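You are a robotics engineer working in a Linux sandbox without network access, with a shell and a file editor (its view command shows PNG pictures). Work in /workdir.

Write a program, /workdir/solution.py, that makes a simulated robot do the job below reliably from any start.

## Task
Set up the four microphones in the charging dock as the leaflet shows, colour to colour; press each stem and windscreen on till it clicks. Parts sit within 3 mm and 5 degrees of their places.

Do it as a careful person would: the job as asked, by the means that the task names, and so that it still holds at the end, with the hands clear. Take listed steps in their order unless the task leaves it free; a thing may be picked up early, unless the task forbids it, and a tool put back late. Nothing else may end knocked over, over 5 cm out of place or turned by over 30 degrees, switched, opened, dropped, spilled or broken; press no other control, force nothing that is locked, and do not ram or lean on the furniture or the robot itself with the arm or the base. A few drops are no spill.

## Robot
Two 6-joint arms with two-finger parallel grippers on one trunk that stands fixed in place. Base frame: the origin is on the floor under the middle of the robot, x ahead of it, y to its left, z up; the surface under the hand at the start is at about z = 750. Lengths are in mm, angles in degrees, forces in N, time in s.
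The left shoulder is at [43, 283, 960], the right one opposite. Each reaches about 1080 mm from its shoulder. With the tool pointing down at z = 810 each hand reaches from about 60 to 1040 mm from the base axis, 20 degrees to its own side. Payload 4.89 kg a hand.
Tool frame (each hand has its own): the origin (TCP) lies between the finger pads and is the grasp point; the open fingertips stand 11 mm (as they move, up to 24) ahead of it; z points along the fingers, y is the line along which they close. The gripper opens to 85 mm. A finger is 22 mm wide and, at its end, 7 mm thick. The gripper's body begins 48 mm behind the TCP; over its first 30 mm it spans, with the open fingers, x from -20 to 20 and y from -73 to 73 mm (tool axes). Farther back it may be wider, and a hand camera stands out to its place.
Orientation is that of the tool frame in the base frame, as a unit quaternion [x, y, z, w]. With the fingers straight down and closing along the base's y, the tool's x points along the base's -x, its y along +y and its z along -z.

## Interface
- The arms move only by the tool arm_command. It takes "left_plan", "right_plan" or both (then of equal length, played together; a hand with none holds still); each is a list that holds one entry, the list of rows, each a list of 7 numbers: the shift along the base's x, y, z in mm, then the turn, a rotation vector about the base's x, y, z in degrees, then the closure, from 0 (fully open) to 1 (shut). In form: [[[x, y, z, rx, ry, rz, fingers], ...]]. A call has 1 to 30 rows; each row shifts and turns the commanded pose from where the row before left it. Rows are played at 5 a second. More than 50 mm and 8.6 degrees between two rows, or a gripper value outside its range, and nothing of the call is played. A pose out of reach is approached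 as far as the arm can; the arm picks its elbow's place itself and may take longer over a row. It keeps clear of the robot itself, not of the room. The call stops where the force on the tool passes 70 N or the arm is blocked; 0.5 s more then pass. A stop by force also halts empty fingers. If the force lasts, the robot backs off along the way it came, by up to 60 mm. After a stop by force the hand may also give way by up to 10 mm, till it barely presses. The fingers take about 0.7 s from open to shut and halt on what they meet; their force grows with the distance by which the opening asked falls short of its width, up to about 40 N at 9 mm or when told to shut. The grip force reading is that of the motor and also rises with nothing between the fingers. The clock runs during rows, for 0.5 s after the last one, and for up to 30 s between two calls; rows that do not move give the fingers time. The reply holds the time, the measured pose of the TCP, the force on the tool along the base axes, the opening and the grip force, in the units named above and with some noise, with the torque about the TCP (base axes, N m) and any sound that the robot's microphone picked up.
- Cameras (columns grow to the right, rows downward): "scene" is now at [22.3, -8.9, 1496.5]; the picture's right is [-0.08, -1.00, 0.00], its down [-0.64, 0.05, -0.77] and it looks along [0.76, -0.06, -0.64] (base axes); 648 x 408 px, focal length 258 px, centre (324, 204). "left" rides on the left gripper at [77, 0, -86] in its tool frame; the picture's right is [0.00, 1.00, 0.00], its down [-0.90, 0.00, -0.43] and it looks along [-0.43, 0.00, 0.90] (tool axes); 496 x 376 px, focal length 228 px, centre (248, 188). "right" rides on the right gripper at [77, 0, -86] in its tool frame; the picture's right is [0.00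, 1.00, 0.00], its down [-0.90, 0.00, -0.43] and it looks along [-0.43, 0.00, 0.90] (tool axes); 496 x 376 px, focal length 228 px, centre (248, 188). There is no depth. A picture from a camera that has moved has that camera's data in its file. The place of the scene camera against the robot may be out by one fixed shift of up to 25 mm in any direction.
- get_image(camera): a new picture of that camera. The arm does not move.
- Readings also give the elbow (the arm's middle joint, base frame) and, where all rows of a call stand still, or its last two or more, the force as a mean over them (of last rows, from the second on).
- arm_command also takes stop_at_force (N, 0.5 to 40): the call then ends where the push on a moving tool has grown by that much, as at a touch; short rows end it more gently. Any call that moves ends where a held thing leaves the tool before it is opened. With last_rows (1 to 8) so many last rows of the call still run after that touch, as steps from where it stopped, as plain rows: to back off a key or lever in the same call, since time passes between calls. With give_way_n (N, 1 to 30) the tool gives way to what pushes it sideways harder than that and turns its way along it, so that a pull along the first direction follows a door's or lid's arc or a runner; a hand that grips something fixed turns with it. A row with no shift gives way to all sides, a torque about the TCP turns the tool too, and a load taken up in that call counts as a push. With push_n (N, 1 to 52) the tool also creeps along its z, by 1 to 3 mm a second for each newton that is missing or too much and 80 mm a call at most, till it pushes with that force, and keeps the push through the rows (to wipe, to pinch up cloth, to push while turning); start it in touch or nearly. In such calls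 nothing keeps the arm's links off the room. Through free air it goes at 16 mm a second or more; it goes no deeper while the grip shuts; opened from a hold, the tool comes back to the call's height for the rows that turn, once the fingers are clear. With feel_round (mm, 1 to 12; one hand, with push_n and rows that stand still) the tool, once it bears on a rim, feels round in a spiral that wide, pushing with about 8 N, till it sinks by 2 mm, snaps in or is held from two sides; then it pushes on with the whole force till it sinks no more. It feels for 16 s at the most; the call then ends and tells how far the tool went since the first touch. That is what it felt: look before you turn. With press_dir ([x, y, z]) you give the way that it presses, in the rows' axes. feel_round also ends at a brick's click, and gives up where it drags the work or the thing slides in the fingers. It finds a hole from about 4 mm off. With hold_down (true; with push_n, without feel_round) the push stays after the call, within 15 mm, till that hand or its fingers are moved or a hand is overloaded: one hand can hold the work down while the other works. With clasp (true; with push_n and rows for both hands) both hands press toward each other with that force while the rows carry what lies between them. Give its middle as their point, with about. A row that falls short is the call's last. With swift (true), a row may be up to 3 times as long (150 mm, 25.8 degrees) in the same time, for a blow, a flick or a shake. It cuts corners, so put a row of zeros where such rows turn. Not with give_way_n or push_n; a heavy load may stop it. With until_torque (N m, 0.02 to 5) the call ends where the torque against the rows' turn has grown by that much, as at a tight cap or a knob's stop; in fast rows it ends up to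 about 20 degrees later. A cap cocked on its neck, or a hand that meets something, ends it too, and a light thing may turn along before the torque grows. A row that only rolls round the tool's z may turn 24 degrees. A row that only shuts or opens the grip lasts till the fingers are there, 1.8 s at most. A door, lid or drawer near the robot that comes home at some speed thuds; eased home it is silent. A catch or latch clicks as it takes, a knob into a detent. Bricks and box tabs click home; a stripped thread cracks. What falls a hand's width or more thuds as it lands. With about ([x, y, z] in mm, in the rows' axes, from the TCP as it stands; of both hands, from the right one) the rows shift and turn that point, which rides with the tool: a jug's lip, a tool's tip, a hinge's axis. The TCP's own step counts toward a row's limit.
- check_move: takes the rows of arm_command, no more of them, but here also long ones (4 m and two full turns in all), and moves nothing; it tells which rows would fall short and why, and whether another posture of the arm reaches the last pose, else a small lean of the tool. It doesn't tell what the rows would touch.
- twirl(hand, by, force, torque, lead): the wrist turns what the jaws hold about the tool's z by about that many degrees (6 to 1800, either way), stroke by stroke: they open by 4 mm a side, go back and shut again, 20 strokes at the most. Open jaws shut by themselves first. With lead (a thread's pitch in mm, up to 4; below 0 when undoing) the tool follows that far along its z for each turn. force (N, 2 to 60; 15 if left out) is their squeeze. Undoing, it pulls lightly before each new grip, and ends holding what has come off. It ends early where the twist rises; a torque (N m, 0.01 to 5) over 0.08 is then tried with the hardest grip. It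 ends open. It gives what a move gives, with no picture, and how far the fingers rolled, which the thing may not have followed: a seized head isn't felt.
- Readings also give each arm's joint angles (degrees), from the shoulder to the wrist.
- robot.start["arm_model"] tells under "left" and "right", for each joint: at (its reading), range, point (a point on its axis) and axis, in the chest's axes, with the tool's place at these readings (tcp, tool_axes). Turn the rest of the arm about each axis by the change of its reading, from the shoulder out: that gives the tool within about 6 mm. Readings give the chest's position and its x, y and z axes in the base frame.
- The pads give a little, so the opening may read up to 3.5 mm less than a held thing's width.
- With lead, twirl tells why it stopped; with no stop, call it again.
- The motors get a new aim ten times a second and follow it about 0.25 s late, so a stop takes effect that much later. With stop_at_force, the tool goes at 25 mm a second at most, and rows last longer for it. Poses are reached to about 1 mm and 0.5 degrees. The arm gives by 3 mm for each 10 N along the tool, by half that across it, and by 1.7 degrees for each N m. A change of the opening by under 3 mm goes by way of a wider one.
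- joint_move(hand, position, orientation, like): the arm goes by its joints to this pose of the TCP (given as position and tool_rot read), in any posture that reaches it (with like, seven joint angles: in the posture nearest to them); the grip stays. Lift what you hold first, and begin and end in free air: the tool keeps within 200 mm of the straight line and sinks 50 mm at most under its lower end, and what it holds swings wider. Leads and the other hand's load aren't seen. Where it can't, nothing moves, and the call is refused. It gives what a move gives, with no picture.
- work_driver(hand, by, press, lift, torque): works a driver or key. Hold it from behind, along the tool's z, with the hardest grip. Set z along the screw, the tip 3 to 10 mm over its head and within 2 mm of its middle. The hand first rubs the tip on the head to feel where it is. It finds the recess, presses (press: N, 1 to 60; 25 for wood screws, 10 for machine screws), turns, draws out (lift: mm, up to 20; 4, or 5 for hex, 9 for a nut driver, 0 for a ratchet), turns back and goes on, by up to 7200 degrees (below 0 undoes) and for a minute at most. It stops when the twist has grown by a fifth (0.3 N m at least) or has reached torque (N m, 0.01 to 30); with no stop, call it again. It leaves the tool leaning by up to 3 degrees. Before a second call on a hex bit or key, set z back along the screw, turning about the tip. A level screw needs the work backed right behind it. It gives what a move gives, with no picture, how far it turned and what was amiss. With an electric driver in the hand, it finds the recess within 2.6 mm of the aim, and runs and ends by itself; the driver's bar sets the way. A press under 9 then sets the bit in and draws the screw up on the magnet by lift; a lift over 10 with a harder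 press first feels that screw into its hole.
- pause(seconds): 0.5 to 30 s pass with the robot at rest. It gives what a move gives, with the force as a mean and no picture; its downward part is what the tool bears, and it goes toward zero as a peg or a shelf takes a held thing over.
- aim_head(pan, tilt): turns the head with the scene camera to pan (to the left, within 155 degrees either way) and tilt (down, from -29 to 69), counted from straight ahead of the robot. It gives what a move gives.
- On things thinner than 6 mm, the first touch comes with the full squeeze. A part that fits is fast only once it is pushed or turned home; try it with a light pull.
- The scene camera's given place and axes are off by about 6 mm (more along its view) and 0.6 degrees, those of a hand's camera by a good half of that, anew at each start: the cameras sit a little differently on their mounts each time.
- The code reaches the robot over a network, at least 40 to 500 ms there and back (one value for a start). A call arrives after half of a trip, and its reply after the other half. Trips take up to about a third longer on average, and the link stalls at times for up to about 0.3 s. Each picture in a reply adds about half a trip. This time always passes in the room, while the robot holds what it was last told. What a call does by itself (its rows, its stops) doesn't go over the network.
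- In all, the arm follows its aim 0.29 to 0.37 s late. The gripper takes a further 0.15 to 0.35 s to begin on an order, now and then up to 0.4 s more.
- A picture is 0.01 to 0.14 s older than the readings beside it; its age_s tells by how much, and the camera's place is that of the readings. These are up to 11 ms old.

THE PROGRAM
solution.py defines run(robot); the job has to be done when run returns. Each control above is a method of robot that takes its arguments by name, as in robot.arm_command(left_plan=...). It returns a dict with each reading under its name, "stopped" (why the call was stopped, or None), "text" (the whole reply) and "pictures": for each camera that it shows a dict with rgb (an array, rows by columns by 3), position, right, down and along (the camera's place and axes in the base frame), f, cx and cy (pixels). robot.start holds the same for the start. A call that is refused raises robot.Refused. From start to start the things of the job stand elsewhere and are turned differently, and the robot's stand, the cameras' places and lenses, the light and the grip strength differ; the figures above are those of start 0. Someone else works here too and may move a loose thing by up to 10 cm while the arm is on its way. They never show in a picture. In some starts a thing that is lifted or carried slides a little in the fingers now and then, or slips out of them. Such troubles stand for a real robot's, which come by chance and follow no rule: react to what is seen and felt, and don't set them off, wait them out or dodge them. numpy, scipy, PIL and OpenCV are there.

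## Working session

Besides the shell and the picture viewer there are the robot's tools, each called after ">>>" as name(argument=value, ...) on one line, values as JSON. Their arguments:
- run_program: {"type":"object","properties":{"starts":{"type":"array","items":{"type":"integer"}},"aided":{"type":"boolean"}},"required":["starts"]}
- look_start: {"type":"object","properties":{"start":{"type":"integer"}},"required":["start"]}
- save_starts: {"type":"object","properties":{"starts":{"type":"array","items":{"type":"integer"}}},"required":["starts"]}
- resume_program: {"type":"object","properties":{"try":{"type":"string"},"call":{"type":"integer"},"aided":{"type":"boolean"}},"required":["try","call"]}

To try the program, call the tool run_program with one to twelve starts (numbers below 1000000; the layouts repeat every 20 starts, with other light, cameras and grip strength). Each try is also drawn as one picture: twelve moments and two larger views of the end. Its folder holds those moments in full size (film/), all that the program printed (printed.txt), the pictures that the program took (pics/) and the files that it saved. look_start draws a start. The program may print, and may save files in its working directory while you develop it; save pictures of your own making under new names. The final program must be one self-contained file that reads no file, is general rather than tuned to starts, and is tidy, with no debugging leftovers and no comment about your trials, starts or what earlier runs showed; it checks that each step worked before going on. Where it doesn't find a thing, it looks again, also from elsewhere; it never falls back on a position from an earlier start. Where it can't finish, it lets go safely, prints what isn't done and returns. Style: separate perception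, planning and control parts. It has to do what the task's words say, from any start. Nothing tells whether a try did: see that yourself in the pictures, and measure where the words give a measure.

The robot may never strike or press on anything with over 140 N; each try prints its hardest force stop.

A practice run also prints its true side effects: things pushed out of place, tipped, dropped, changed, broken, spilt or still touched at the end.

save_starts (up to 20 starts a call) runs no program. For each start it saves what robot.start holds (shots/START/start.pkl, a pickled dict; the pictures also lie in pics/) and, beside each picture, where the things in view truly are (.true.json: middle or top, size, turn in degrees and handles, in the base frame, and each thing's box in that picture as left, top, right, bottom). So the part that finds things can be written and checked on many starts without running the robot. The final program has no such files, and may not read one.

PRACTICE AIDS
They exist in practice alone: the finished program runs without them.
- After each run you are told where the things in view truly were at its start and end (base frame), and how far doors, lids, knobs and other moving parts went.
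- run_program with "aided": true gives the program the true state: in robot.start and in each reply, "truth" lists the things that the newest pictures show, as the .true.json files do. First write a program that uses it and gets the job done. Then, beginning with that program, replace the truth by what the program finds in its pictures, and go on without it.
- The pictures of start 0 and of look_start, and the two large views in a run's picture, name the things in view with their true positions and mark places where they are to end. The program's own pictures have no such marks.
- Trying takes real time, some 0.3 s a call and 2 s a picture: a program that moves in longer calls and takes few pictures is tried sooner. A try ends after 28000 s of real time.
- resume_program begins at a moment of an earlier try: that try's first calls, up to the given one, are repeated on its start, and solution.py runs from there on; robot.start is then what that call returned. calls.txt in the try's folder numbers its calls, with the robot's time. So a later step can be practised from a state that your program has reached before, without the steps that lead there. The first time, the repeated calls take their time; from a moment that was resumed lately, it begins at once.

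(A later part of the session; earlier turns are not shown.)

```bash
cd /workdir && cat src/0_head.py src/1_perception.py
```

```text
"""Set up four table microphones in their charging dock.

The leaflet's order is kept: bases, battery packs, stems, windscreens.
Lengths are in mm, angles in degrees, forces in N.  A pose is a 4 x 4 matrix
in the robot's base frame unless it is said to be in another one.
"""
import itertools
from contextlib import suppress
from copy import copy
from dataclasses import dataclass, replace
from functools import cached_property

import cv2
import numpy as np
from scipy.ndimage import distance_transform_edt, gaussian_filter, gaussian_filter1d, map_coordinates
from scipy.spatial import ConvexHull
from scipy.spatial.transform import Rotation

HANDS = ("left", "right")
COLOURS = ("red", "blue", "green", "yellow")
KINDS = ("base", "battery", "stem", "windscreen")
UP = np.array([0.0, 0.0, 1.0])

# Sizes of the kit.
TABLE_Z = 750.0         # a first guess, measured anew on the dock
DOCK_HEIGHT = 22.0
BAY_PITCH = 73.0
BAY_DEPTH = 10.0
LABEL_X = -56.5         # the colour labels lie in front of the bays
BASE_HEIGHT = 34.0
SOCKET_X = -3.2
SLOT_X = 30.0
SLOT_DEPTH = 26.0
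PLUG_LENGTH = 14.0
COLLAR_TOP = 151.0
STEM_LENGTH = 177.0
TRAY_HEIGHT = 20.0
TRAY_PLACES = (-117.0, -39.0, 39.0, 117.0)
LEAFLET_LEAN = 30.0
HEIGHTS = {"base": BASE_HEIGHT, "battery": 40.0, "stem": STEM_LENGTH, "windscreen": 40.0}
ROUND = ("stem", "windscreen")


# ============================================================== geometry

def pose_of(position=(0, 0, 0), yaw=0.0, pitch=0.0, roll=0.0):
    pose = np.eye(4)
    pose[:3, :3] = Rotation.from_euler("ZYX", [yaw, pitch, roll], degrees=True).as_matrix()
    pose[:3, 3] = position
    return pose


def twist_of(shift, turn):
    """The pose that a shift and a rotation vector (radians) lead to."""
    pose = pose_of(shift)
    pose[:3, :3] = Rotation.from_rotvec(turn).as_matrix()
    return pose


def shifted(pose, shift):
    return pose_of(shift) @ pose


def raised(pose, height):
    return shifted(pose, height * UP)


def inverse(pose):
    return np.linalg.inv(pose)


def apply(pose, points):
    return np.asarray(points, float) @ pose[:3, :3].T + pose[:3, 3]


def apply_all(poses, points):
    """The same points under each of many poses."""
    return np.einsum("nij,pj->npi", poses[:, :3, :3], points) + poses[:, None, :3, 3]


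def poses_of(positions, rotations):
    poses = np.tile(np.eye(4), (len(rotations), 1, 1))
    poses[:, :3, :3], poses[:, :3, 3] = rotations, positions
    return poses


def unit(vectors):
    return vectors / (np.linalg.norm(vectors, axis=-1, keepdims=True) + 1e-12)


def yaw_of(pose):
    return np.degrees(np.arctan2(pose[1, 0], pose[0, 0]))


def tilt_of(pose):
    return np.degrees(np.arccos(np.clip(pose[2, 2], -1, 1)))


def distance(a, b):
    return np.linalg.norm(a[:3, 3] - b[:3, 3])


def angle_between(a, b):
    return np.degrees(Rotation.from_matrix(a[:3, :3].T @ b[:3, :3]).magnitude())


FINGERS_DOWN = np.diag([-1.0, 1.0, -1.0, 1.0])


def tool_pose(position, yaw=0.0, lean=0.0):
    """Fingers down; with a lean they point partly the way the camera looks."""
    return pose_of(position, yaw, -lean) @ FINGERS_DOWN


def fingertip(opening):
    """How far the fingertips stand ahead of the TCP at this opening."""
    return 24.0 - 13.0 * (np.clip(opening - 10.0, 0, None) / 75.0) ** 2.2


def box(xs, ys, zs):
    return np.array(list(itertools.product(xs, ys, zs)), float)


def disc(x, y, z, radius, corners=24):
    angle = np.arange(corners) * 2 * np.pi / corners
    return np.column_stack([x + radius * np.cos(angle), y + radius * np.sin(angle),
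                            np.full(corners, float(z))])


def lathe(*profile):
    return np.vstack([disc(0, 0, z, radius) for radius, z in profile])


# ============================================================ perception
#
# A thing is a set of convex pieces.  Its pose is found by moving it until the
# pieces' outlines lie on edges of the right kind in one or more pictures.

HUES = {"red": (0.82, -0.39, -0.42), "blue": (-0.62, -0.14, 0.76),
        "green": (-0.50, 0.81, -0.31), "yellow": (0.58, 0.21, -0.79)}
CHANCE = 0.4            # how well a wrong outline may agree with the edges in a picture


class Piece:
    """A convex solid, or a print on a face.

    cue: what sets it off from its surroundings: a colour, "dark", "light",
    "any", or None where it only hides things.  facing: the normal of a print.
    heights: the range of z in which its outline is to be trusted.  A curved
    piece is shaded at its outline, so that any edge there may be its own.
    """

    def __init__(self, corners, cue, facing=None, heights=(-np.inf, np.inf), curved=False):
        self.corners, self.cue, self.heights, self.curved = corners, cue, heights, curved
        self.facing = None if facing is None else np.array(facing, float)
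        self.planes = None
        if facing is None:
            self.planes = np.unique(ConvexHull(corners).equations.round(4), axis=0)
        self.middle = (corners.min(0) + corners.max(0)) / 2
        self.radius = np.linalg.norm(corners - self.middle, axis=1).max()


def dock_pieces(colours):
    """Origin: on the top, amid the bays; x points from the labels to the bays."""
    pieces = []
    for index, colour in enumerate(colours):
        y = bay_offset(index)
        pieces.append(Piece(box((LABEL_X - 7.5, LABEL_X + 7.5), (y - 25, y + 25), [0.6]), colour, UP))
        pieces.append(Piece(box((-45.2, 45.2), (y - 26.1, y + 26.1), [-0.3]), "dark", UP))
    return pieces


def bay_offset(index):
    return (1.5 - index) * BAY_PITCH


def base_pieces(colour):
    """Origin: under the middle; x points from the button to the battery slot."""
    top = BASE_HEIGHT
    button = np.vstack([disc(x, y, top + 0.6, 4.1, 16) for x in (-34.85, -21.15) for y in (-13.85, 13.85)])
    return [Piece(box((-43.6, 43.6), (-24.65, 24.65), (top - 3, top)), colour),
            Piece(box((-43.6, 43.6), (-24.65, 24.65), (0, top - 3)), None),
            Piece(button, "dark", UP),
            Piece(disc(-28, 0, top + 0.6, 3.7), "light", UP),
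            Piece(disc(SOCKET_X, 0, top - 0.4, 5.8), "dark", UP),
            Piece(box((SLOT_X - 7.7, SLOT_X + 7.7), (-18.7, 18.7), [top - 0.4]), "dark", UP)]


def battery_pieces(_colour):
    """Origin: under the middle; the label looks toward -x."""
    across = (-17.4, 17.4)
    body = np.vstack([box((-6.2, 6.2), across, (0, 40)), box((-6.8, 6.8), across, (2, 38))])
    pieces = [Piece(body, "any"), Piece(box((-6.2, 6.2), across, [40.05]), "any", UP)]
    for side in (-1, 1):
        pieces.append(Piece(box([6.25 * side], across, (30, 40)), "dark", (side, 0, 0)))
    return pieces


def stem_pieces(colour):
    """Origin: the tip of the plug."""
    return [Piece(lathe((7.7, PLUG_LENGTH), (7.7, 42.9), (5.4, 47.7)), colour, curved=True),
            Piece(lathe((5.6, 139.7), (7.4, 143.5), (7.4, COLLAR_TOP + 0.4)), colour,
                  heights=(0, 147), curved=True),
            Piece(lathe((3.7, 47), (3.7, 140)), "any", heights=(52, 135), curved=True),
            Piece(lathe((5.6, COLLAR_TOP), (5.6, 173.1), (3.8, STEM_LENGTH)), "any",
                  heights=(156, np.inf), curved=True)]


def windscreen_pieces(colour):
    """Origin: the middle of the opening underneath."""
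    foam = lathe((12, 0), (13.5, 2), (14, 6), (14, 26), (13.3, 32), (10.7, 37), (6, 40.4))
    return [Piece(foam, colour, curved=True), Piece(disc(0, 0, -0.05, 6.3), "dark", -UP)]


PIECES = {"base": base_pieces, "battery": battery_pieces,
          "stem": stem_pieces, "windscreen": windscreen_pieces}


def gripper_pieces(opening):
    """What the hand hides from its own camera, in the tool frame."""
    half, tip = opening / 2, fingertip(opening)
    pieces = [Piece(box((-22, 22), (-45, 45), (-80, -46)), None)]
    for side in (-1, 1):
        finger = np.vstack([box((-12, 12), side * np.array([half - 1, half + 8.5]), [tip + 1.5]),
                            box((-12, 12), side * np.array([half - 1, half + 16]), [tip - 22, tip - 40])])
        linkage = np.vstack([box((-16, 16), side * np.array([half, half + 26]), [tip - 38]),
                             box((-21, 21), side * np.array([4, 76]), [-52, -80])])
        pieces += [Piece(finger, None), Piece(linkage, None)]
    return pieces


@dataclass(eq=False)
class Thing:
    kind: str
    colour: str
    pose: np.ndarray
    pieces: list = None
    done: bool = False

    def __post_init__(self):
        if self.pieces is None:
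            self.pieces = PIECES[self.kind](self.colour)

    def __str__(self):
        return f"{self.colour} {self.kind}" if self.colour else self.kind

    def at(self, pose):
        return Thing(self.kind, self.colour, pose, self.pieces)

    @property
    def middle(self):
        return apply(self.pose, (0, 0, HEIGHTS[self.kind] / 2))


def stated_pose(picture):
    axes = np.column_stack([picture["right"], picture["down"], picture["along"]])
    pose = pose_of(picture["position"])
    pose[:3, :3] = Rotation.from_matrix(axes).as_matrix()
    return pose


class Camera:
    """A hand camera's mount in the tool frame: as stated, and as calibrated."""

    def __init__(self, picture, tool):
        self.stated = inverse(tool) @ stated_pose(picture)
        self.mount = self.stated.copy()


def without_cast(rgb):
    """The picture with the commonest tint made grey: first among all its pixels, then among the pale ones."""
    exposed = (rgb.mean(2) > 35) & (rgb.max(2) < 250)
    for palest in (3.0, 0.35):
        grey = rgb.mean(2)
        plain = exposed & (np.ptp(rgb, axis=2) < palest * grey)
        if plain.sum() > 500:
            rgb = rgb / np.median(rgb[plain] / grey[plain, None], axis=0).clip(0.3)
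    return rgb


class View:
    """One picture of a hand camera."""

    def __init__(self, picture, camera, opening):
        self.camera = camera
        self.tool = stated_pose(picture) @ inverse(camera.stated)
        self.gripper = Thing("gripper", None, self.tool, gripper_pieces(opening))
        self.focal = picture["f"]
        self.centre = np.array([picture["cx"], picture["cy"]]) - 0.5
        self.rgb = without_cast(np.asarray(picture["rgb"], np.float32))
        self.size = np.array(self.rgb.shape[1::-1])
        self.cues = {colour: self.rgb @ np.float32(hue) for colour, hue in HUES.items()}
        self.cues["light"] = self.rgb.mean(2)
        self.cues["dark"] = -self.cues["light"]
        self.masks, self.fields = {}, {}

    @property
    def pose(self):
        return self.tool @ self.camera.mount

    def local(self, points):
        pose = self.pose
        return (points - pose[:3, 3]) @ pose[:3, :3]

    def project(self, points):
        local = self.local(points)
        return self.centre + self.focal * local[..., :2] / np.maximum(local[..., 2:], 1.0)

    def inside(self, pixels, border=4):
        return ((pixels >= border) & (pixels <= self.size - 1 - border)).all(-1)

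    def on_level(self, pixels, z):
        """Where the rays through these pixels meet the level z."""
        pose = self.pose
        flat = (np.asarray(pixels, float) - self.centre) / self.focal
        rays = flat @ pose[:3, :2].T + pose[:3, 2]
        return pose[:3, 3] + rays * (z - pose[2, 3]) / np.minimum(rays[..., 2:], -1e-3)

    def sample(self, image, pixels):
        """An image's values at these pixels; beyond its border, those of the border."""
        spots = np.rint(pixels).astype(int).clip(0, self.size - 1)
        return image[spots[..., 1], spots[..., 0]]

    def mask(self, colour, faint=False):
        """Where the picture has this colour."""
        if (colour, faint) not in self.masks:
            smooth = cv2.GaussianBlur(self.rgb, (0, 0), 0.7)
            grey = smooth.mean(2)
            chroma = np.linalg.norm(smooth - grey[..., None], axis=2)
            purity, strength = (0.82, 0.5) if faint else (0.88, 1.0)
            self.masks[colour, faint] = ((smooth @ np.float32(HUES[colour]) > purity * chroma)
                                         & (chroma > strength * (0.2 * grey + 3)))
        return self.masks[colour, faint]

    def cover(self, things, cue=None, margin=0):
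        """Where the things' pieces lie in the picture: all of them, or those with one cue."""
        covered = np.zeros(self.size[::-1], np.uint8)
        for thing in things:
            for piece in thing.pieces:
                corners = apply(thing.pose, piece.corners)
                if cue in (None, piece.cue) and self.local(corners)[:, 2].min() > 15:
                    ring = cv2.convexHull(np.rint(self.project(corners)).astype(np.int32))
                    cv2.fillConvexPoly(covered, ring, 1)
        return cv2.dilate(covered, np.ones((2 * margin + 1,) * 2, np.uint8)) > 0

    @cached_property
    def open_to_view(self):
        """Where the picture shows the room: off its border and off the gripper."""
        free = np.zeros(self.size[::-1], bool)
        free[2:-2, 2:-2] = True
        return free & ~self.cover([self.gripper])

    @cached_property
    def lines(self):
        """The two ends of each short, straight edge in the picture."""
        grey = np.clip(255 * (self.cues["light"].clip(0) / 255) ** 0.7, 0, 255).astype(np.uint8)
        lines = cv2.createLineSegmentDetector(scale=1.0).detect(grey)[0]
        lines = np.zeros((0, 2, 2)) if lines is None else lines.reshape(-1, 2, 2)
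        lengths = np.linalg.norm(lines[:, 1] - lines[:, 0], axis=1)
        return lines[self.sample(self.open_to_view, lines.mean(1)) & (lengths > 11) & (lengths < 60)]

    def on_edge(self, points):
        """For many straight rows of points: how much better than by chance each runs along an edge."""
        pixels = self.project(points)
        along = unit(pixels[:, -1] - pixels[:, 0]) @ (1, 1j)
        agreement = -(self.sample(self.field("any", 1.5), pixels).mean(1) * along.conj() ** 2).real
        return agreement.clip(0) - CHANCE * self.sample(self.open_to_view, pixels).mean(1)

    def field(self, cue, blur):
        """The edges' normals as complex numbers of up to unit length; for "any", their squares."""
        if (cue, blur) not in self.fields:
            layers = self.rgb if cue == "any" else self.cues[cue][..., None]
            down, right = np.gradient(gaussian_filter(layers, (blur, blur, 0)), axis=(0, 1))
            slopes = right + 1j * down
            power = (np.abs(slopes) ** 2).mean(2) + (4 / blur) ** 2
            normals = (slopes ** 2).mean(2) / power if cue == "any" else -slopes[..., 0] / np.sqrt(power)
            self.fields[cue, blur] = normals * self.open_to_view
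        return self.fields[cue, blur]


def patches(mask, least=12):
    """The pixels of each connected patch of a mask."""
    count, labels, stats, _ = cv2.connectedComponentsWithStats(mask.astype(np.uint8), connectivity=4)
    return [np.argwhere(labels == index)[:, ::-1].astype(float)
            for index in range(1, count) if stats[index, cv2.CC_STAT_AREA] >= least]


def outline(view, piece, pose, spacing=1.5):
    """Points on a piece's outline, in its own frame, and their normals in the picture."""
    nothing = np.zeros((0, 3)), np.zeros((0, 2))
    corners = apply(pose, piece.corners)
    if view.local(corners)[:, 2].min() < 15:
        return nothing
    if piece.facing is not None:
        if unit(view.pose[:3, 3] - corners.mean(0)) @ pose[:3, :3] @ piece.facing < 0.2:
            return nothing
    pixels = view.project(corners)
    ring = cv2.convexHull(pixels.astype(np.float32), returnPoints=False)[:, 0]
    sides = pixels[np.roll(ring, -1)] - pixels[ring]
    lengths = np.linalg.norm(sides, axis=1)
    ends = np.cumsum(lengths)
    marks = np.arange(spacing / 2, ends[-1], max(spacing, ends[-1] / 400))
    side = np.searchsorted(ends, marks)
    rest = ((ends[side] - marks) / lengths[side])[:, None]
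    points = piece.corners[ring][side] * rest + piece.corners[np.roll(ring, -1)][side] * (1 - rest)
    normals = (sides[side] / lengths[side, None])[:, ::-1] * (1, -1)
    trusted = (points[:, 2] >= piece.heights[0]) & (points[:, 2] <= piece.heights[1])
    return points[trusted], normals[trusted]


def hidden(eye, points, things, skip=None):
    """Which of the points lie behind a solid piece of one of the things."""
    result = np.zeros(len(points), bool)
    rays = points - eye
    lengths = np.linalg.norm(rays, axis=1)
    rays = rays / lengths[:, None]
    for thing in things:
        origin = (eye - thing.pose[:3, 3]) @ thing.pose[:3, :3]
        local = rays @ thing.pose[:3, :3]
        for piece in thing.pieces:
            if piece.planes is None or piece is skip:
                continue
            gap = piece.middle - origin
            near = np.flatnonzero(gap @ gap - (local @ gap) ** 2 < piece.radius ** 2)
            if len(near) == 0:
                continue
            slope = local[near] @ piece.planes[:, :3].T
            slope[np.abs(slope) < 1e-9] = 1e-9
            crossing = -(piece.planes[:, :3] @ origin + piece.planes[:, 3]) / slope
            enter = np.where(slope < 0, crossing, 0).max(1).clip(0)
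            leave = np.where(slope > 0, crossing, np.inf).min(1)
            result[near] |= np.minimum(leave, lengths[near] - 1.5) > enter + 0.5
    return result


def nearest_edges(view, pixels, normals, cue, reach):
    """How far along each normal the best edge lies, and whether there is one."""
    steps = np.arange(-reach - 2, reach + 2.01, 0.5)
    spots = pixels[:, None] + steps[None, :, None] * normals[:, None]
    layers = view.rgb.transpose(2, 0, 1) if cue == "any" else [view.cues[cue]]
    profiles = [map_coordinates(layer, [spots[..., 1], spots[..., 0]], order=1, mode="nearest")
                for layer in layers]
    drops = -2 * gaussian_filter1d(profiles, 1.2, axis=2, order=1)
    drop = np.sqrt((drops ** 2).mean(0)) if cue == "any" else drops[0]
    peak = np.zeros_like(drop, bool)
    peak[:, 3:-3] = (drop[:, 3:-3] >= drop[:, 2:-4]) & (drop[:, 3:-3] >= drop[:, 4:-2])
    merit = np.sqrt(np.clip(drop, 0, None)) * peak * np.exp(-0.5 * (steps / reach) ** 2)
    best = merit.argmax(1).clip(1, len(steps) - 2)
    rows = np.arange(len(best))
    before, here, after = (drop[rows, best + k] for k in (-1, 0, 1))
    fine = 0.5 * (before - after) / np.minimum(before - 2 * here + after, -1e-6)
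    return steps[best] + 0.5 * fine.clip(-1, 1), peak[rows, best] & (here > 2.5)


@dataclass
class Match:
    """The visible outline of a thing in one view, and the edges found near it."""
    view: View
    points: np.ndarray      # in the thing's frame
    normals: np.ndarray
    edges: np.ndarray       # pixels
    found: np.ndarray
    coloured: np.ndarray    # which points belong to a coloured piece,
    tints: np.ndarray       # and which have that colour just inside them

    def misses(self, pose):
        return ((self.view.project(apply(pose, self.points)) - self.edges) * self.normals).sum(1)


def match(view, thing, others, reach):
    eye = view.pose[:3, 3]
    rows = [(np.zeros((0, 3)), *np.zeros((2, 0, 2)), *np.zeros((3, 0), bool))]
    for piece in thing.pieces:
        if piece.cue is None:
            continue
        points, normals = outline(view, piece, thing.pose)
        placed = apply(thing.pose, points)
        pixels = view.project(placed)
        seen = view.inside(pixels) & ~hidden(eye, placed, [thing], skip=piece)
        if seen.any():
            points, normals, pixels = points[seen], normals[seen], pixels[seen]
            cue = "any" if piece.curved and reach < 3 else piece.cue
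            offsets, found = nearest_edges(view, pixels, normals, cue, reach)
            edges = pixels + offsets[:, None] * normals
            coloured = tints = np.full(len(points), piece.cue in HUES)
            if piece.cue in HUES:
                mask, inset = view.mask(piece.cue, faint=True), (2.5 if piece.curved else 1.5) * normals
                found &= view.sample(mask, edges - inset)
                tints = view.sample(mask, pixels - inset)
            rows.append((points, normals, edges, found, coloured, tints))
    columns = [np.concatenate(column) for column in zip(*rows)]
    clear = ~hidden(eye, apply(thing.pose, columns[0]), [view.gripper, *others])
    return Match(view, *(column[clear] for column in columns))


@dataclass
class Fit:
    pose: np.ndarray
    support: float          # the share of the visible outline that lies on an edge
    count: int              # how many points of the outline are visible
    credit: float = 0.0     # what else speaks for it, and may make up for edges that do not show

    def good(self, support=0.6, count=25):
        return self.support + self.credit >= support and self.count >= count


UPRIGHT = (30, 30, 0.3, 0.1, 0.1, 20)      # how far x, y, z and the turns about them may be off
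WIDE, NARROW = (9, 6, 4, 2.5, 2, 2), (4, 2.5, 2, 2)
MOUNT_DOUBT = (4, 4, 6, 0.5, 0.5, 0.5)
EDGE_NOISE = 1.0


def stiffness(doubt):
    return 1 / np.concatenate([doubt[:3], np.radians(doubt[3:])]) ** 2


def fit(thing, views, others=(), doubt=UPRIGHT, reaches=NARROW, frame=None, calibrate=False):
    """Move a thing onto the edges in the views.

    doubt: how far its pose may be off along and about the axes of frame (by
    default the base axes at the thing).  With calibrate, the mount of the
    views' camera is corrected along with it.
    """
    frame = pose_of(thing.pose[:3, 3]) if frame is None else frame
    others = [other for other in others if other.pieces is not thing.pieces]
    camera, pose = views[0].camera, thing.pose
    prior = stiffness(doubt)
    if calibrate:
        prior = np.concatenate([prior, stiffness(MOUNT_DOUBT)])
    moved = np.zeros(len(prior))
    for reach in reaches:
        matches = [match(view, thing.at(pose), others, reach) for view in views]
        for _ in range(3):
            hessian, gradient = np.diag(prior), prior * moved
            for pairs in matches:
                misses = pairs.misses(pose)
                weights = pairs.found / (1 + (misses / (0.25 * reach)) ** 2) / EDGE_NOISE ** 2
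                slopes = miss_slopes(pairs, pose, frame)[:, :len(prior)]
                hessian = hessian + slopes.T @ (weights[:, None] * slopes)
                gradient = gradient + slopes.T @ (weights * misses)
            step = -np.linalg.solve(hessian, gradient)
            moved += step
            step_pose = twist_of(step[:3], step[3:6])
            pose = frame @ step_pose @ inverse(frame) @ pose
            frame = shifted(frame, frame[:3, :3] @ step[:3])
            if calibrate:
                camera.mount = camera.mount @ twist_of(step[6:9], step[9:])
    return judge(thing.at(pose), matches)


def judge(thing, matches):
    """How well the matches bear a thing out; a stem gains by showing its colour at both ends."""
    hits, coloured, tints, upper = np.hstack(
        [(pairs.found & (np.abs(pairs.misses(thing.pose)) < 0.9), pairs.coloured, pairs.tints,
          pairs.points[:, 2] > STEM_LENGTH / 2) for pairs in matches])
    support = hits.mean() if len(hits) else 0.0
    if any(piece.cue in HUES for piece in thing.pieces):
        support = min(support, hits[coloured].mean() + 0.25) if coloured.sum() >= 12 else 0.0
    ends = tints[coloured & upper], tints[coloured & ~upper]
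    return Fit(thing.pose, support, len(hits), 0.2 * all(len(end) >= 10 and end.mean() > 0.7 for end in ends))


def miss_slopes(pairs, pose, frame):
    """How each miss changes as the thing moves in frame, and as the camera moves on its mount."""
    view = pairs.view
    points = apply(pose, pairs.points)
    local = view.local(points)
    depth = local[:, 2:]
    pull = view.focal / depth * np.column_stack(
        [pairs.normals, -(pairs.normals * local[:, :2] / depth).sum(1)])
    in_frame = pull @ view.pose[:3, :3].T @ frame[:3, :3]
    lever = apply(inverse(frame), points)
    return np.hstack([in_frame, np.cross(lever, in_frame), -pull, -np.cross(local, pull)])
```

```bash
cd /workdir && cat src/2_search.py
```

```text
def footprint(view, patch, z):
    """Middle, long side, short side and long side's yaw of a patch that lies on the level z."""
    middle, (a, b), angle = cv2.minAreaRect(view.on_level(patch, z)[:, :2].astype(np.float32))
    return np.array(middle), max(a, b), min(a, b), angle if a > b else angle + 90


def find_dock(view):
    """The dock, known by four labels of different colours in an even row."""
    z = TABLE_Z + DOCK_HEIGHT
    labels = {}
    for colour in COLOURS:
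        shapes = [footprint(view, patch, z) for patch in patches(view.mask(colour))]
        labels[colour] = [middle for middle, long, short, _ in shapes if 38 < long < 60 and 7 < short < 23]
    best = None
    for middles in itertools.product(*labels.values()):
        middles = np.array(middles)
        order = np.argsort(-middles[:, 1])
        across = unit(middles[order[0]] - middles[order[-1]])
        expected = middles.mean(0) + np.outer(bay_offset(np.arange(4)), across)
        if np.abs(middles[order] - expected).max() > 10:
            continue
        pose = pose_of([*middles.mean(0), z], np.degrees(np.arctan2(-across[0], across[1])))
        colours = [COLOURS[index] for index in order]
        dock = Thing("dock", None, pose @ pose_of((-LABEL_X, 0, 0)), dock_pieces(colours))
        result = fit(dock, [view], doubt=(30, 30, 15, 0.1, 0.1, 10), reaches=WIDE)
        if result.good(0.5) and (best is None or result.support > best[0]):
            best = result.support, dock.at(result.pose), colours
    return best and best[1:]


def find_leaflet(views, dock):
    """The middle of the leaflet's lower edge: the long, straight line behind the dock."""
    poses = np.array([dock.pose @ pose_of((x, 0, -DOCK_HEIGHT), yaw)
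                      for x in np.arange(158, 250, 1.5) for yaw in np.arange(-12, 12.1, 0.5)])
    lines = apply_all(poses, box([0], np.linspace(-190, 190, 40), [0]))
    return poses[sum(view.on_edge(lines) for view in views).argmax()] @ pose_of(pitch=LEAFLET_LEAN)


def turns(yaws, pitches, rolls):
    return Rotation.from_euler("ZYX", box(yaws, pitches, rolls), degrees=True).as_matrix()


# The attitudes in which a coloured part is tried, and the points of it that may be amid a patch.
ATTITUDES = {"base": turns(np.arange(0, 360, 12), np.arange(-90, 91, 15), np.arange(-100, 101, 20)),
             "stem": turns(np.arange(0, 360, 4), np.arange(0, 181, 3), [0]),
             "windscreen": turns(np.arange(0, 360, 20), np.arange(0, 181, 15), [0])}
ANCHORS = {"base": [(0, 0, 34), (0, 25, 33), (0, -25, 33)],
           "stem": [(0, 0, 30), (0, 0, 146)], "windscreen": [(0, 0, 20)]}
# The blur of the pictures and the size of the nudges in each stage of improving a guess.
STAGES = {"base": ((6, 5), (6, 4), (4, 3), (3, 2), (1.5, 1)), "battery": ((1.5, 2.5), (1.5, 1.6), (1, 1)),
          "stem": ((3, 2.5), (3, 2.5), (2, 1.6), (1.5, 1)), "windscreen": ((3, 2.5), (2, 1.6), (1.5, 1))}
# The least support, and the least count of outline points, at which a find is believed.
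CONVINCING = {"base": (0.7, 300), "battery": (0.72, 200), "stem": (0.72, 250), "windscreen": (0.75, 85)}
# The long edges of a battery, each along the y of its frame: across its face, and down its sides.
BATTERY_EDGES = ([pose_of((-6.2, 0, z)) for z in (0, 30, 40)]
                 + [pose_of((6.2, y, 20), roll=90) for y in (-17.4, 17.4)])
# Points on each evenly shaded part of it, with the normal there.
ACROSS = np.linspace(-13, 13, 6)
BATTERY_FACES = [face for side in (-1, 1) for face in (
    (box([7 * side], ACROSS, (33, 37)), (side, 0, 0)),
    (box([7 * side], ACROSS, (12, 15, 18, 26)), (side, 0, 0)),
    (box((-3.5, 3.5), [18 * side], ACROSS + 23), (0, side, 0)),
    (box((-3.5, 3.5), ACROSS, [20 + 20 * side]), (0, 0, side)))]


def colour_spots(views, colour, known, table):
    """Points at which two or more views show a patch of this colour that no known thing explains."""
    centres, depths = [], []
    for view in views:
        shapes = patches(view.mask(colour) & ~view.cover(known, colour, 2), 8)
        hulls = [cv2.convexHull(shape.astype(np.int32)) for shape in shapes]
        filled = cv2.drawContours(np.zeros(view.size[::-1], np.uint8), hulls, -1, 1, cv2.FILLED)
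        centres.append([(shape.min(0) + shape.max(0)) / 2 for shape in shapes])
        depths.append((distance_transform_edt(filled) - 1.0).clip(-1, None) * view.open_to_view)
    spots = []
    for index, view in enumerate(views):
        for centre in centres[index]:
            ray = view.on_level(centre, table + np.arange(2.0, 250.0)[:, None])
            votes = np.array([other.sample(depth, other.project(ray)) for other, depth in zip(views, depths)])
            votes[index] = 0
            best = gaussian_filter1d((np.sign(votes) * np.sqrt(np.abs(votes))).sum(0), 2).argmax()
            if votes[:, best].max() > 0 and all(np.linalg.norm(spot - ray[best]) > 8 for spot in spots):
                spots.append(ray[best])
    return np.reshape(spots, (-1, 3))


def colour_guesses(kind, spots):
    """Poses that put a coloured piece of a part on one of the spots."""
    attitudes = ATTITUDES[kind]
    return np.reshape([poses_of(spot - attitudes @ anchor, attitudes)
                       for spot in spots for anchor in ANCHORS[kind]], (-1, 4, 4))


def raised_edges(views, table, vacant):
    """The two ends of each straight edge of a battery's size that stands off the table and the known things."""
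    heights, slopes = box(table + np.arange(0.0, 100.0, 3.0), np.arange(-15.0, 16.0, 3.0), [0]).T[:2]
    levels = heights[:, None] + np.outer(slopes, (-1, 1))
    edges = []
    for view in views:
        ends = view.on_level(view.lines[:, None], levels[..., None])
        votes = np.full(ends.shape[:2], -np.inf)
        fitting = np.abs(np.linalg.norm(ends[..., 1, :] - ends[..., 0, :], axis=2) - 33) < 11
        points = np.linspace(ends[fitting][:, 0], ends[fitting][:, 1], 7, axis=1)[:, 1:-1]
        votes[fitting] = sum(other.on_edge(points) for other in views if other is not view)
        best = (votes - 0.01 * np.abs(slopes)).argmax(1)
        edges.append(ends[np.arange(len(ends)), best][votes.max(1) > 0.3])
    edges = np.concatenate(edges)
    return edges[vacant(edges.mean(1))]


def battery_guesses(edges):
    """Poses that put one of a battery's edges on one of the given edges."""
    edges = np.concatenate([edges, edges[:, ::-1]])
    along = unit(edges[:, 1] - edges[:, 0])
    across = unit(np.cross(along, UP))
    frames = poses_of(edges.mean(1), np.stack([across, along, np.cross(across, along)], axis=2))
    attitudes = [pose_of(pitch=pitch) @ inverse(edge) for pitch in range(0, 360, 15) for edge in BATTERY_EDGES]
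    return (frames[:, None] @ np.array(attitudes)).reshape(-1, 4, 4)


def label_contrasts(views, poses):
    """For many poses of a battery: how many times lighter its label looks than its band."""
    total, weight = np.zeros(len(poses)), np.full(len(poses), 1e-6)
    for view, side in itertools.product(views, (-1, 1)):
        points = apply_all(poses, box([6.2 * side], np.linspace(-13, 13, 5), (35, 26, 14)))
        pixels = view.project(points)
        greys = np.log(view.sample(view.cues["light"], pixels).clip(0) + 3).reshape(-1, 5, 3)
        contrast = np.sort(greys[..., 1:].max(2) - greys[..., 0], axis=1)[:, 1].clip(-1, 1.2)
        facing = (unit(view.pose[:3, 3] - points[:, 6]) * side * poses[:, :3, 0]).sum(1)
        share = (facing - 0.2).clip(0) * view.sample(view.open_to_view, pixels).all(1)
        total, weight = total + share * contrast, weight + share
    return np.exp(total / np.maximum(weight, 0.15))


def blemish(views, battery, others):
    """How far the faces of a supposed battery are from even shades of grey."""
    misses = [np.ones(1)]
    for view, (points, normal) in itertools.product(views, BATTERY_FACES):
        eye, points = view.pose[:3, 3], apply(battery.pose, points)
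        pixels = view.project(points)
        pixels = pixels[view.sample(view.open_to_view, pixels) & ~hidden(eye, points, others)]
        if len(pixels) >= 4 and unit(eye - points.mean(0)) @ battery.pose[:3, :3] @ normal > 0.3:
            shades = np.log(view.sample(view.rgb, pixels).clip(0) + 8)
            misses.append(np.abs(shades - np.median(shades)).mean(1).clip(0, 0.5))
    return np.concatenate(misses).mean()


def battery_credit(views, battery, others):
    """What the shades of its faces say for a supposed battery, or against it."""
    contrast, flaws = label_contrasts(views, battery.pose[None])[0], blemish(views, battery, others)
    if contrast < 1.9 or flaws > 0.18:
        return -np.inf
    return 0.1 if contrast > 2.5 and flaws < 0.09 else 0.0


COMPASS = disc(0, 0, 0, 1, 12)[:, :2]


def rough_merits(views, thing, poses, blur):
    """For many poses at once: how much of the outline runs along edges, whatever may hide it."""
    merits = np.zeros(len(poses))
    for piece in thing.pieces:
        if piece.cue is None or piece.radius < 9:
            continue
        corners = apply_all(poses, piece.corners[::3 if len(piece.corners) > 16 else 1])
        for view in views:
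            pixels = view.project(corners)
            ring = np.take_along_axis(pixels, (pixels @ COMPASS.T).argmax(1)[..., None], axis=1)
            sides = np.roll(ring, -1, axis=1) - ring
            normals = sides[..., 1] - 1j * sides[..., 0]
            if piece.cue == "any":
                normals = normals ** 2 / (np.abs(normals) + 1e-9)
            found = np.mean([view.sample(view.field(piece.cue, blur), ring + share * sides)
                             for share in (0.15, 0.5, 0.85)], axis=0)
            chance = CHANCE * view.sample(view.open_to_view, ring + sides / 2) * np.abs(normals)
            merit = ((found * normals.conj()).real - chance).sum(1) * view.local(corners[:, 0])[:, 2] / view.focal
            if piece.facing is not None:
                merit *= (unit(view.pose[:3, 3] - corners[:, 0]) * (poses[:, :3, :3] @ piece.facing)).sum(1) > 0.1
            merits += merit
    return merits


def best_few(thing, poses, merits, count, apart=10.0):
    """The poses of most merit, no two of them alike."""
    marks = [(0, 0, 0), (0, 0, HEIGHTS[thing.kind])] + [(40, 0, 0)] * (thing.kind == "base")
    order = np.argsort(-merits)[:3000]
    placed = apply_all(poses[order], np.array(marks, float))
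    chosen = []
    while len(order) and len(chosen) < count:
        chosen.append(order[0])
        unlike = np.linalg.norm(placed - placed[0], axis=2).max(1) > apart
        order, placed = order[unlike], placed[unlike]
    return poses[chosen]


def climb(views, thing, poses, count):
    """Pick the likeliest of the guessed poses and nudge them uphill."""
    stages = STAGES[thing.kind]
    merits = np.concatenate([rough_merits(views, thing, poses[first:first + 4000], stages[0][0])
                             for first in range(0, len(poses), 4000)])
    poses = best_few(thing, poses, merits, 5 * count)
    middle = pose_of((0, 0, HEIGHTS[thing.kind] / 2))
    random = np.random.default_rng(0)
    for blur, size in stages:
        steps = size * random.normal(size=(60, 6)) * np.linspace(0, 1.3, 60)[:, None]
        nudges = poses_of(steps[:, :3], Rotation.from_rotvec(steps[:, 3:] / max(30, middle[2, 3])).as_matrix())
        trials = poses[:, None] @ middle @ nudges @ inverse(middle)
        merits = rough_merits(views, thing, trials.reshape(-1, 4, 4), blur).reshape(len(poses), -1)
        poses = trials[np.arange(len(poses)), merits.argmax(1)]
    merits = merits.max(1)
    return best_few(thing, poses, merits, count)


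def lowest_point(thing):
    feet = [piece.corners for piece in thing.pieces if piece.facing is None] + [np.zeros((1, 3))]
    return apply(thing.pose, np.vstack(feet))[:, 2].min()


def nearest_up(thing):
    """The axis of a thing that would point up if it settled."""
    up = thing.pose[2, :3]
    if thing.kind in ROUND:
        return unit(up * (1, 1, 0) if abs(up[2]) < 0.7 else up * (0, 0, 1))
    return unit(up * (np.abs(up) == np.abs(up).max()))


def at_rest(thing, scene, up):
    """The pose nearest to a thing's in which this axis of it points up, and whether it is on a known level."""
    turn = Rotation.align_vectors([UP], [thing.pose[:3, :3] @ up])[0].as_rotvec()
    about = pose_of(thing.middle)
    pose = about @ twist_of((0, 0, 0), turn) @ inverse(about) @ thing.pose
    gaps = scene.levels(thing) - lowest_point(thing.at(pose))
    gap = gaps[np.abs(gaps).argmin()]
    return (raised(pose, gap), True) if abs(gap) < 7 else (pose, False)


def settle(thing, views, scene):
    """Fit a guess freely; prefer a pose at rest, and most of all an upright one, if it does as well."""
    free = fit(thing, views, scene.solids, (10, 10, 10, 20, 20, 20), (5, 4, 2.5, 2, 2), pose_of(thing.middle))
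    nearest = nearest_up(thing.at(free.pose))
    upright = nearest[2] > 0.5
    options = [(nearest, 0.15 if upright else 0.1)] + [(UP, 0.15)] * (thing.kind == "windscreen" and not upright)
    results = [free]
    for axis, bonus in options if free.support > 0.3 else ():
        pose, level = at_rest(thing.at(free.pose), scene, axis)
        doubt = (5, 5, 0.3 if level else 5, 0.1, 0.1, 10)
        results.append(fit(thing.at(pose), views, scene.solids, doubt, frame=pose_of(thing.at(pose).middle)))
        results[-1].support += bonus if level else 0.03
    if not scene.may_lean(thing.at(free.pose)):
        free.support -= 0.15
    return max(results, key=lambda result: result.support)


def overlap(a, b):
    """Whether one thing reaches well into another."""
    axis = np.outer(np.linspace(3, HEIGHTS[a.kind] - 3, 9), UP)
    points = np.column_stack([apply(inverse(b.pose) @ a.pose, axis), np.ones(len(axis))])
    return any(piece.planes is not None and (points @ piece.planes.T).max(1).min() < -1 for piece in b.pieces)


def search(kind, colour, views, scene, target):
    """The unknown parts of one kind and colour that the views show round the target, the surest first."""
    def nearby(points):
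        return scene.on_table(points) & (np.linalg.norm(points[:, :2] - target[:2], axis=1) < SEARCH_RADIUS)

    def vacant(points):
        return nearby(points) & (scene.room(points) > 4)

    def plausible(poses):
        foot, middle, top = apply_all(poses, np.outer([0, 0.5, 1], HEIGHTS[kind] * UP)).transpose(1, 0, 2)
        lowest = np.minimum(foot[:, 2], top[:, 2]) - scene.table
        kept = np.flatnonzero((lowest > -8) & (lowest < 75))
        kept = kept[vacant(middle[kept])]
        poses = poses[kept[scene.room(top[kept]) > -7]]
        return poses[label_contrasts(views, poses) > 1.4] if kind == "battery" else poses

    if kind == "battery":
        poses = plausible(battery_guesses(raised_edges(views, scene.table, vacant)))
    else:
        spots = colour_spots(views, colour, [scene.dock, *scene.parts], scene.table)
        poses = plausible(colour_guesses(kind, spots[nearby(spots)]))
    if len(poses) == 0:
        return []
    thing = Thing(kind, colour, np.eye(4))
    poses = climb(views, thing, poses, {"battery": 12, "base": 3}.get(kind, 5))
    if kind == "base":      # its outline is the same either way round
        poses = np.concatenate([poses, poses @ pose_of(yaw=180)])
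    results = [settle(thing.at(pose), views, scene) for pose in poses]
    found = []
    for result in sorted(results, key=lambda result: (0.45 - result.support) * result.count):
        part = Thing(kind, colour, result.pose)
        if kind == "battery":
            result.credit = battery_credit(views, part, scene.solids)
        if (result.good(*CONVINCING[kind]) and len(plausible(part.pose[None]))
                and not any(overlap(part, other) for other in scene.parts + found)):
            found.append(part)
    return found


STEADY = (3, 3, 0.3, 0.2, 0.2, 3)       # the doubt about a part that has not been disturbed,
SHIFTED = (8, 8, 0.5, 0.2, 0.2, 8)      # about one that may have been, on the open table
ASKEW = (8, 8, 3, 4, 4, 8)              # or among other things,
SEATED = (2, 2, 3, 0.3, 0.3, 3)         # about one that may be in its seat,
HELD = (0.6, 1, 1.5, 0.5, 1, 0.3)       # and about each guess at one between the pads
SWINGS = {"base": (0, -3, 3, -6, 6), "battery": (0, -3, 3, -6, 6),
          "stem": (0, -2, 2, -4, 4), "windscreen": (0,)}
HELD_SUPPORT = {"base": 0.55, "battery": 0.5, "stem": 0.5, "windscreen": 0.35}
SEARCH_RADIUS = 270.0


def find_again(part, view, scene):
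    """A part that is most likely where it was last seen, but may have been nudged."""
    first = fit(part, [view], scene.solids, STEADY)
    if first.support > 0.75:
        return first
    second = fit(part, [view], scene.solids, ASKEW if scene.may_lean(part) else SHIFTED, WIDE)
    return second if second.support > first.support + 0.15 else first


def find_held(part, view, others):
    """A part between the fingers; it may have slid down, or swung about the line of the grip."""
    pads = pose_of(apply(view.tool, (0, 0, 12)), yaw_of(view.tool @ pose_of(yaw=90)) - 90)
    best, most = None, -np.inf
    for drop, swing in itertools.product(range(-4, 25, 4), SWINGS[part.kind]):
        guess = pads @ pose_of((0, 0, -drop), pitch=swing) @ inverse(pads) @ part.pose
        result = fit(part.at(guess), [view], others, HELD, frame=pads)
        merit = result.count * (result.support - 0.5) - 5 * (drop != 0) - 1.5 * abs(swing)
        if merit > most and result.good(HELD_SUPPORT[part.kind]):
            best, most = result, merit
    return best


def review(scene, views, target):
    """Check the known things against views of the target, and forget the parts that are gone."""
    result = fit(scene.dock, views, scene.parts, STEADY)
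    if result.count > 400 and result.support < 0.4:
        found = next(filter(None, map(find_dock, views)), None)
        if found:
            scene.move_dock(fit(found[0], views, doubt=(10, 10, 0.5, 0.1, 0.1, 5)).pose)
    for part in list(scene.parts):
        result = fit(part, views, scene.solids, STEADY)
        in_full_view = result.count > (150 if not part.done or np.linalg.norm(part.middle - target) < 200 else 400)
        if in_full_view and not result.good(0.3 if part.done else 0.55):
            scene.parts.remove(part)
        elif not part.done and result.good(*CONVINCING[part.kind]) and distance(result.pose, part.pose) > 2:
            part.pose = result.pose


def discover(scene, views, target):
    """Look for the missing parts in their seats, and then round the target."""
    for kind, colour in itertools.product(KINDS, COLOURS):
        if scene.due(kind, colour) and (kind, None if kind == "battery" else colour) in scene.missing():
            part = Thing(kind, None if kind == "battery" else colour, scene.seat(kind, colour))
            result = fit(part, views, scene.parts, SEATED, WIDE)
            if result.good(0.75, 100) and result.pose[2, 3] > part.pose[2, 3] - 3:
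                scene.parts.append(part.at(result.pose))
    for wanted in dict.fromkeys(scene.missing()):
        while wanted in scene.missing() and (found := search(*wanted, views, scene, target)):
            scene.parts += found[:scene.missing().count(wanted)]
```

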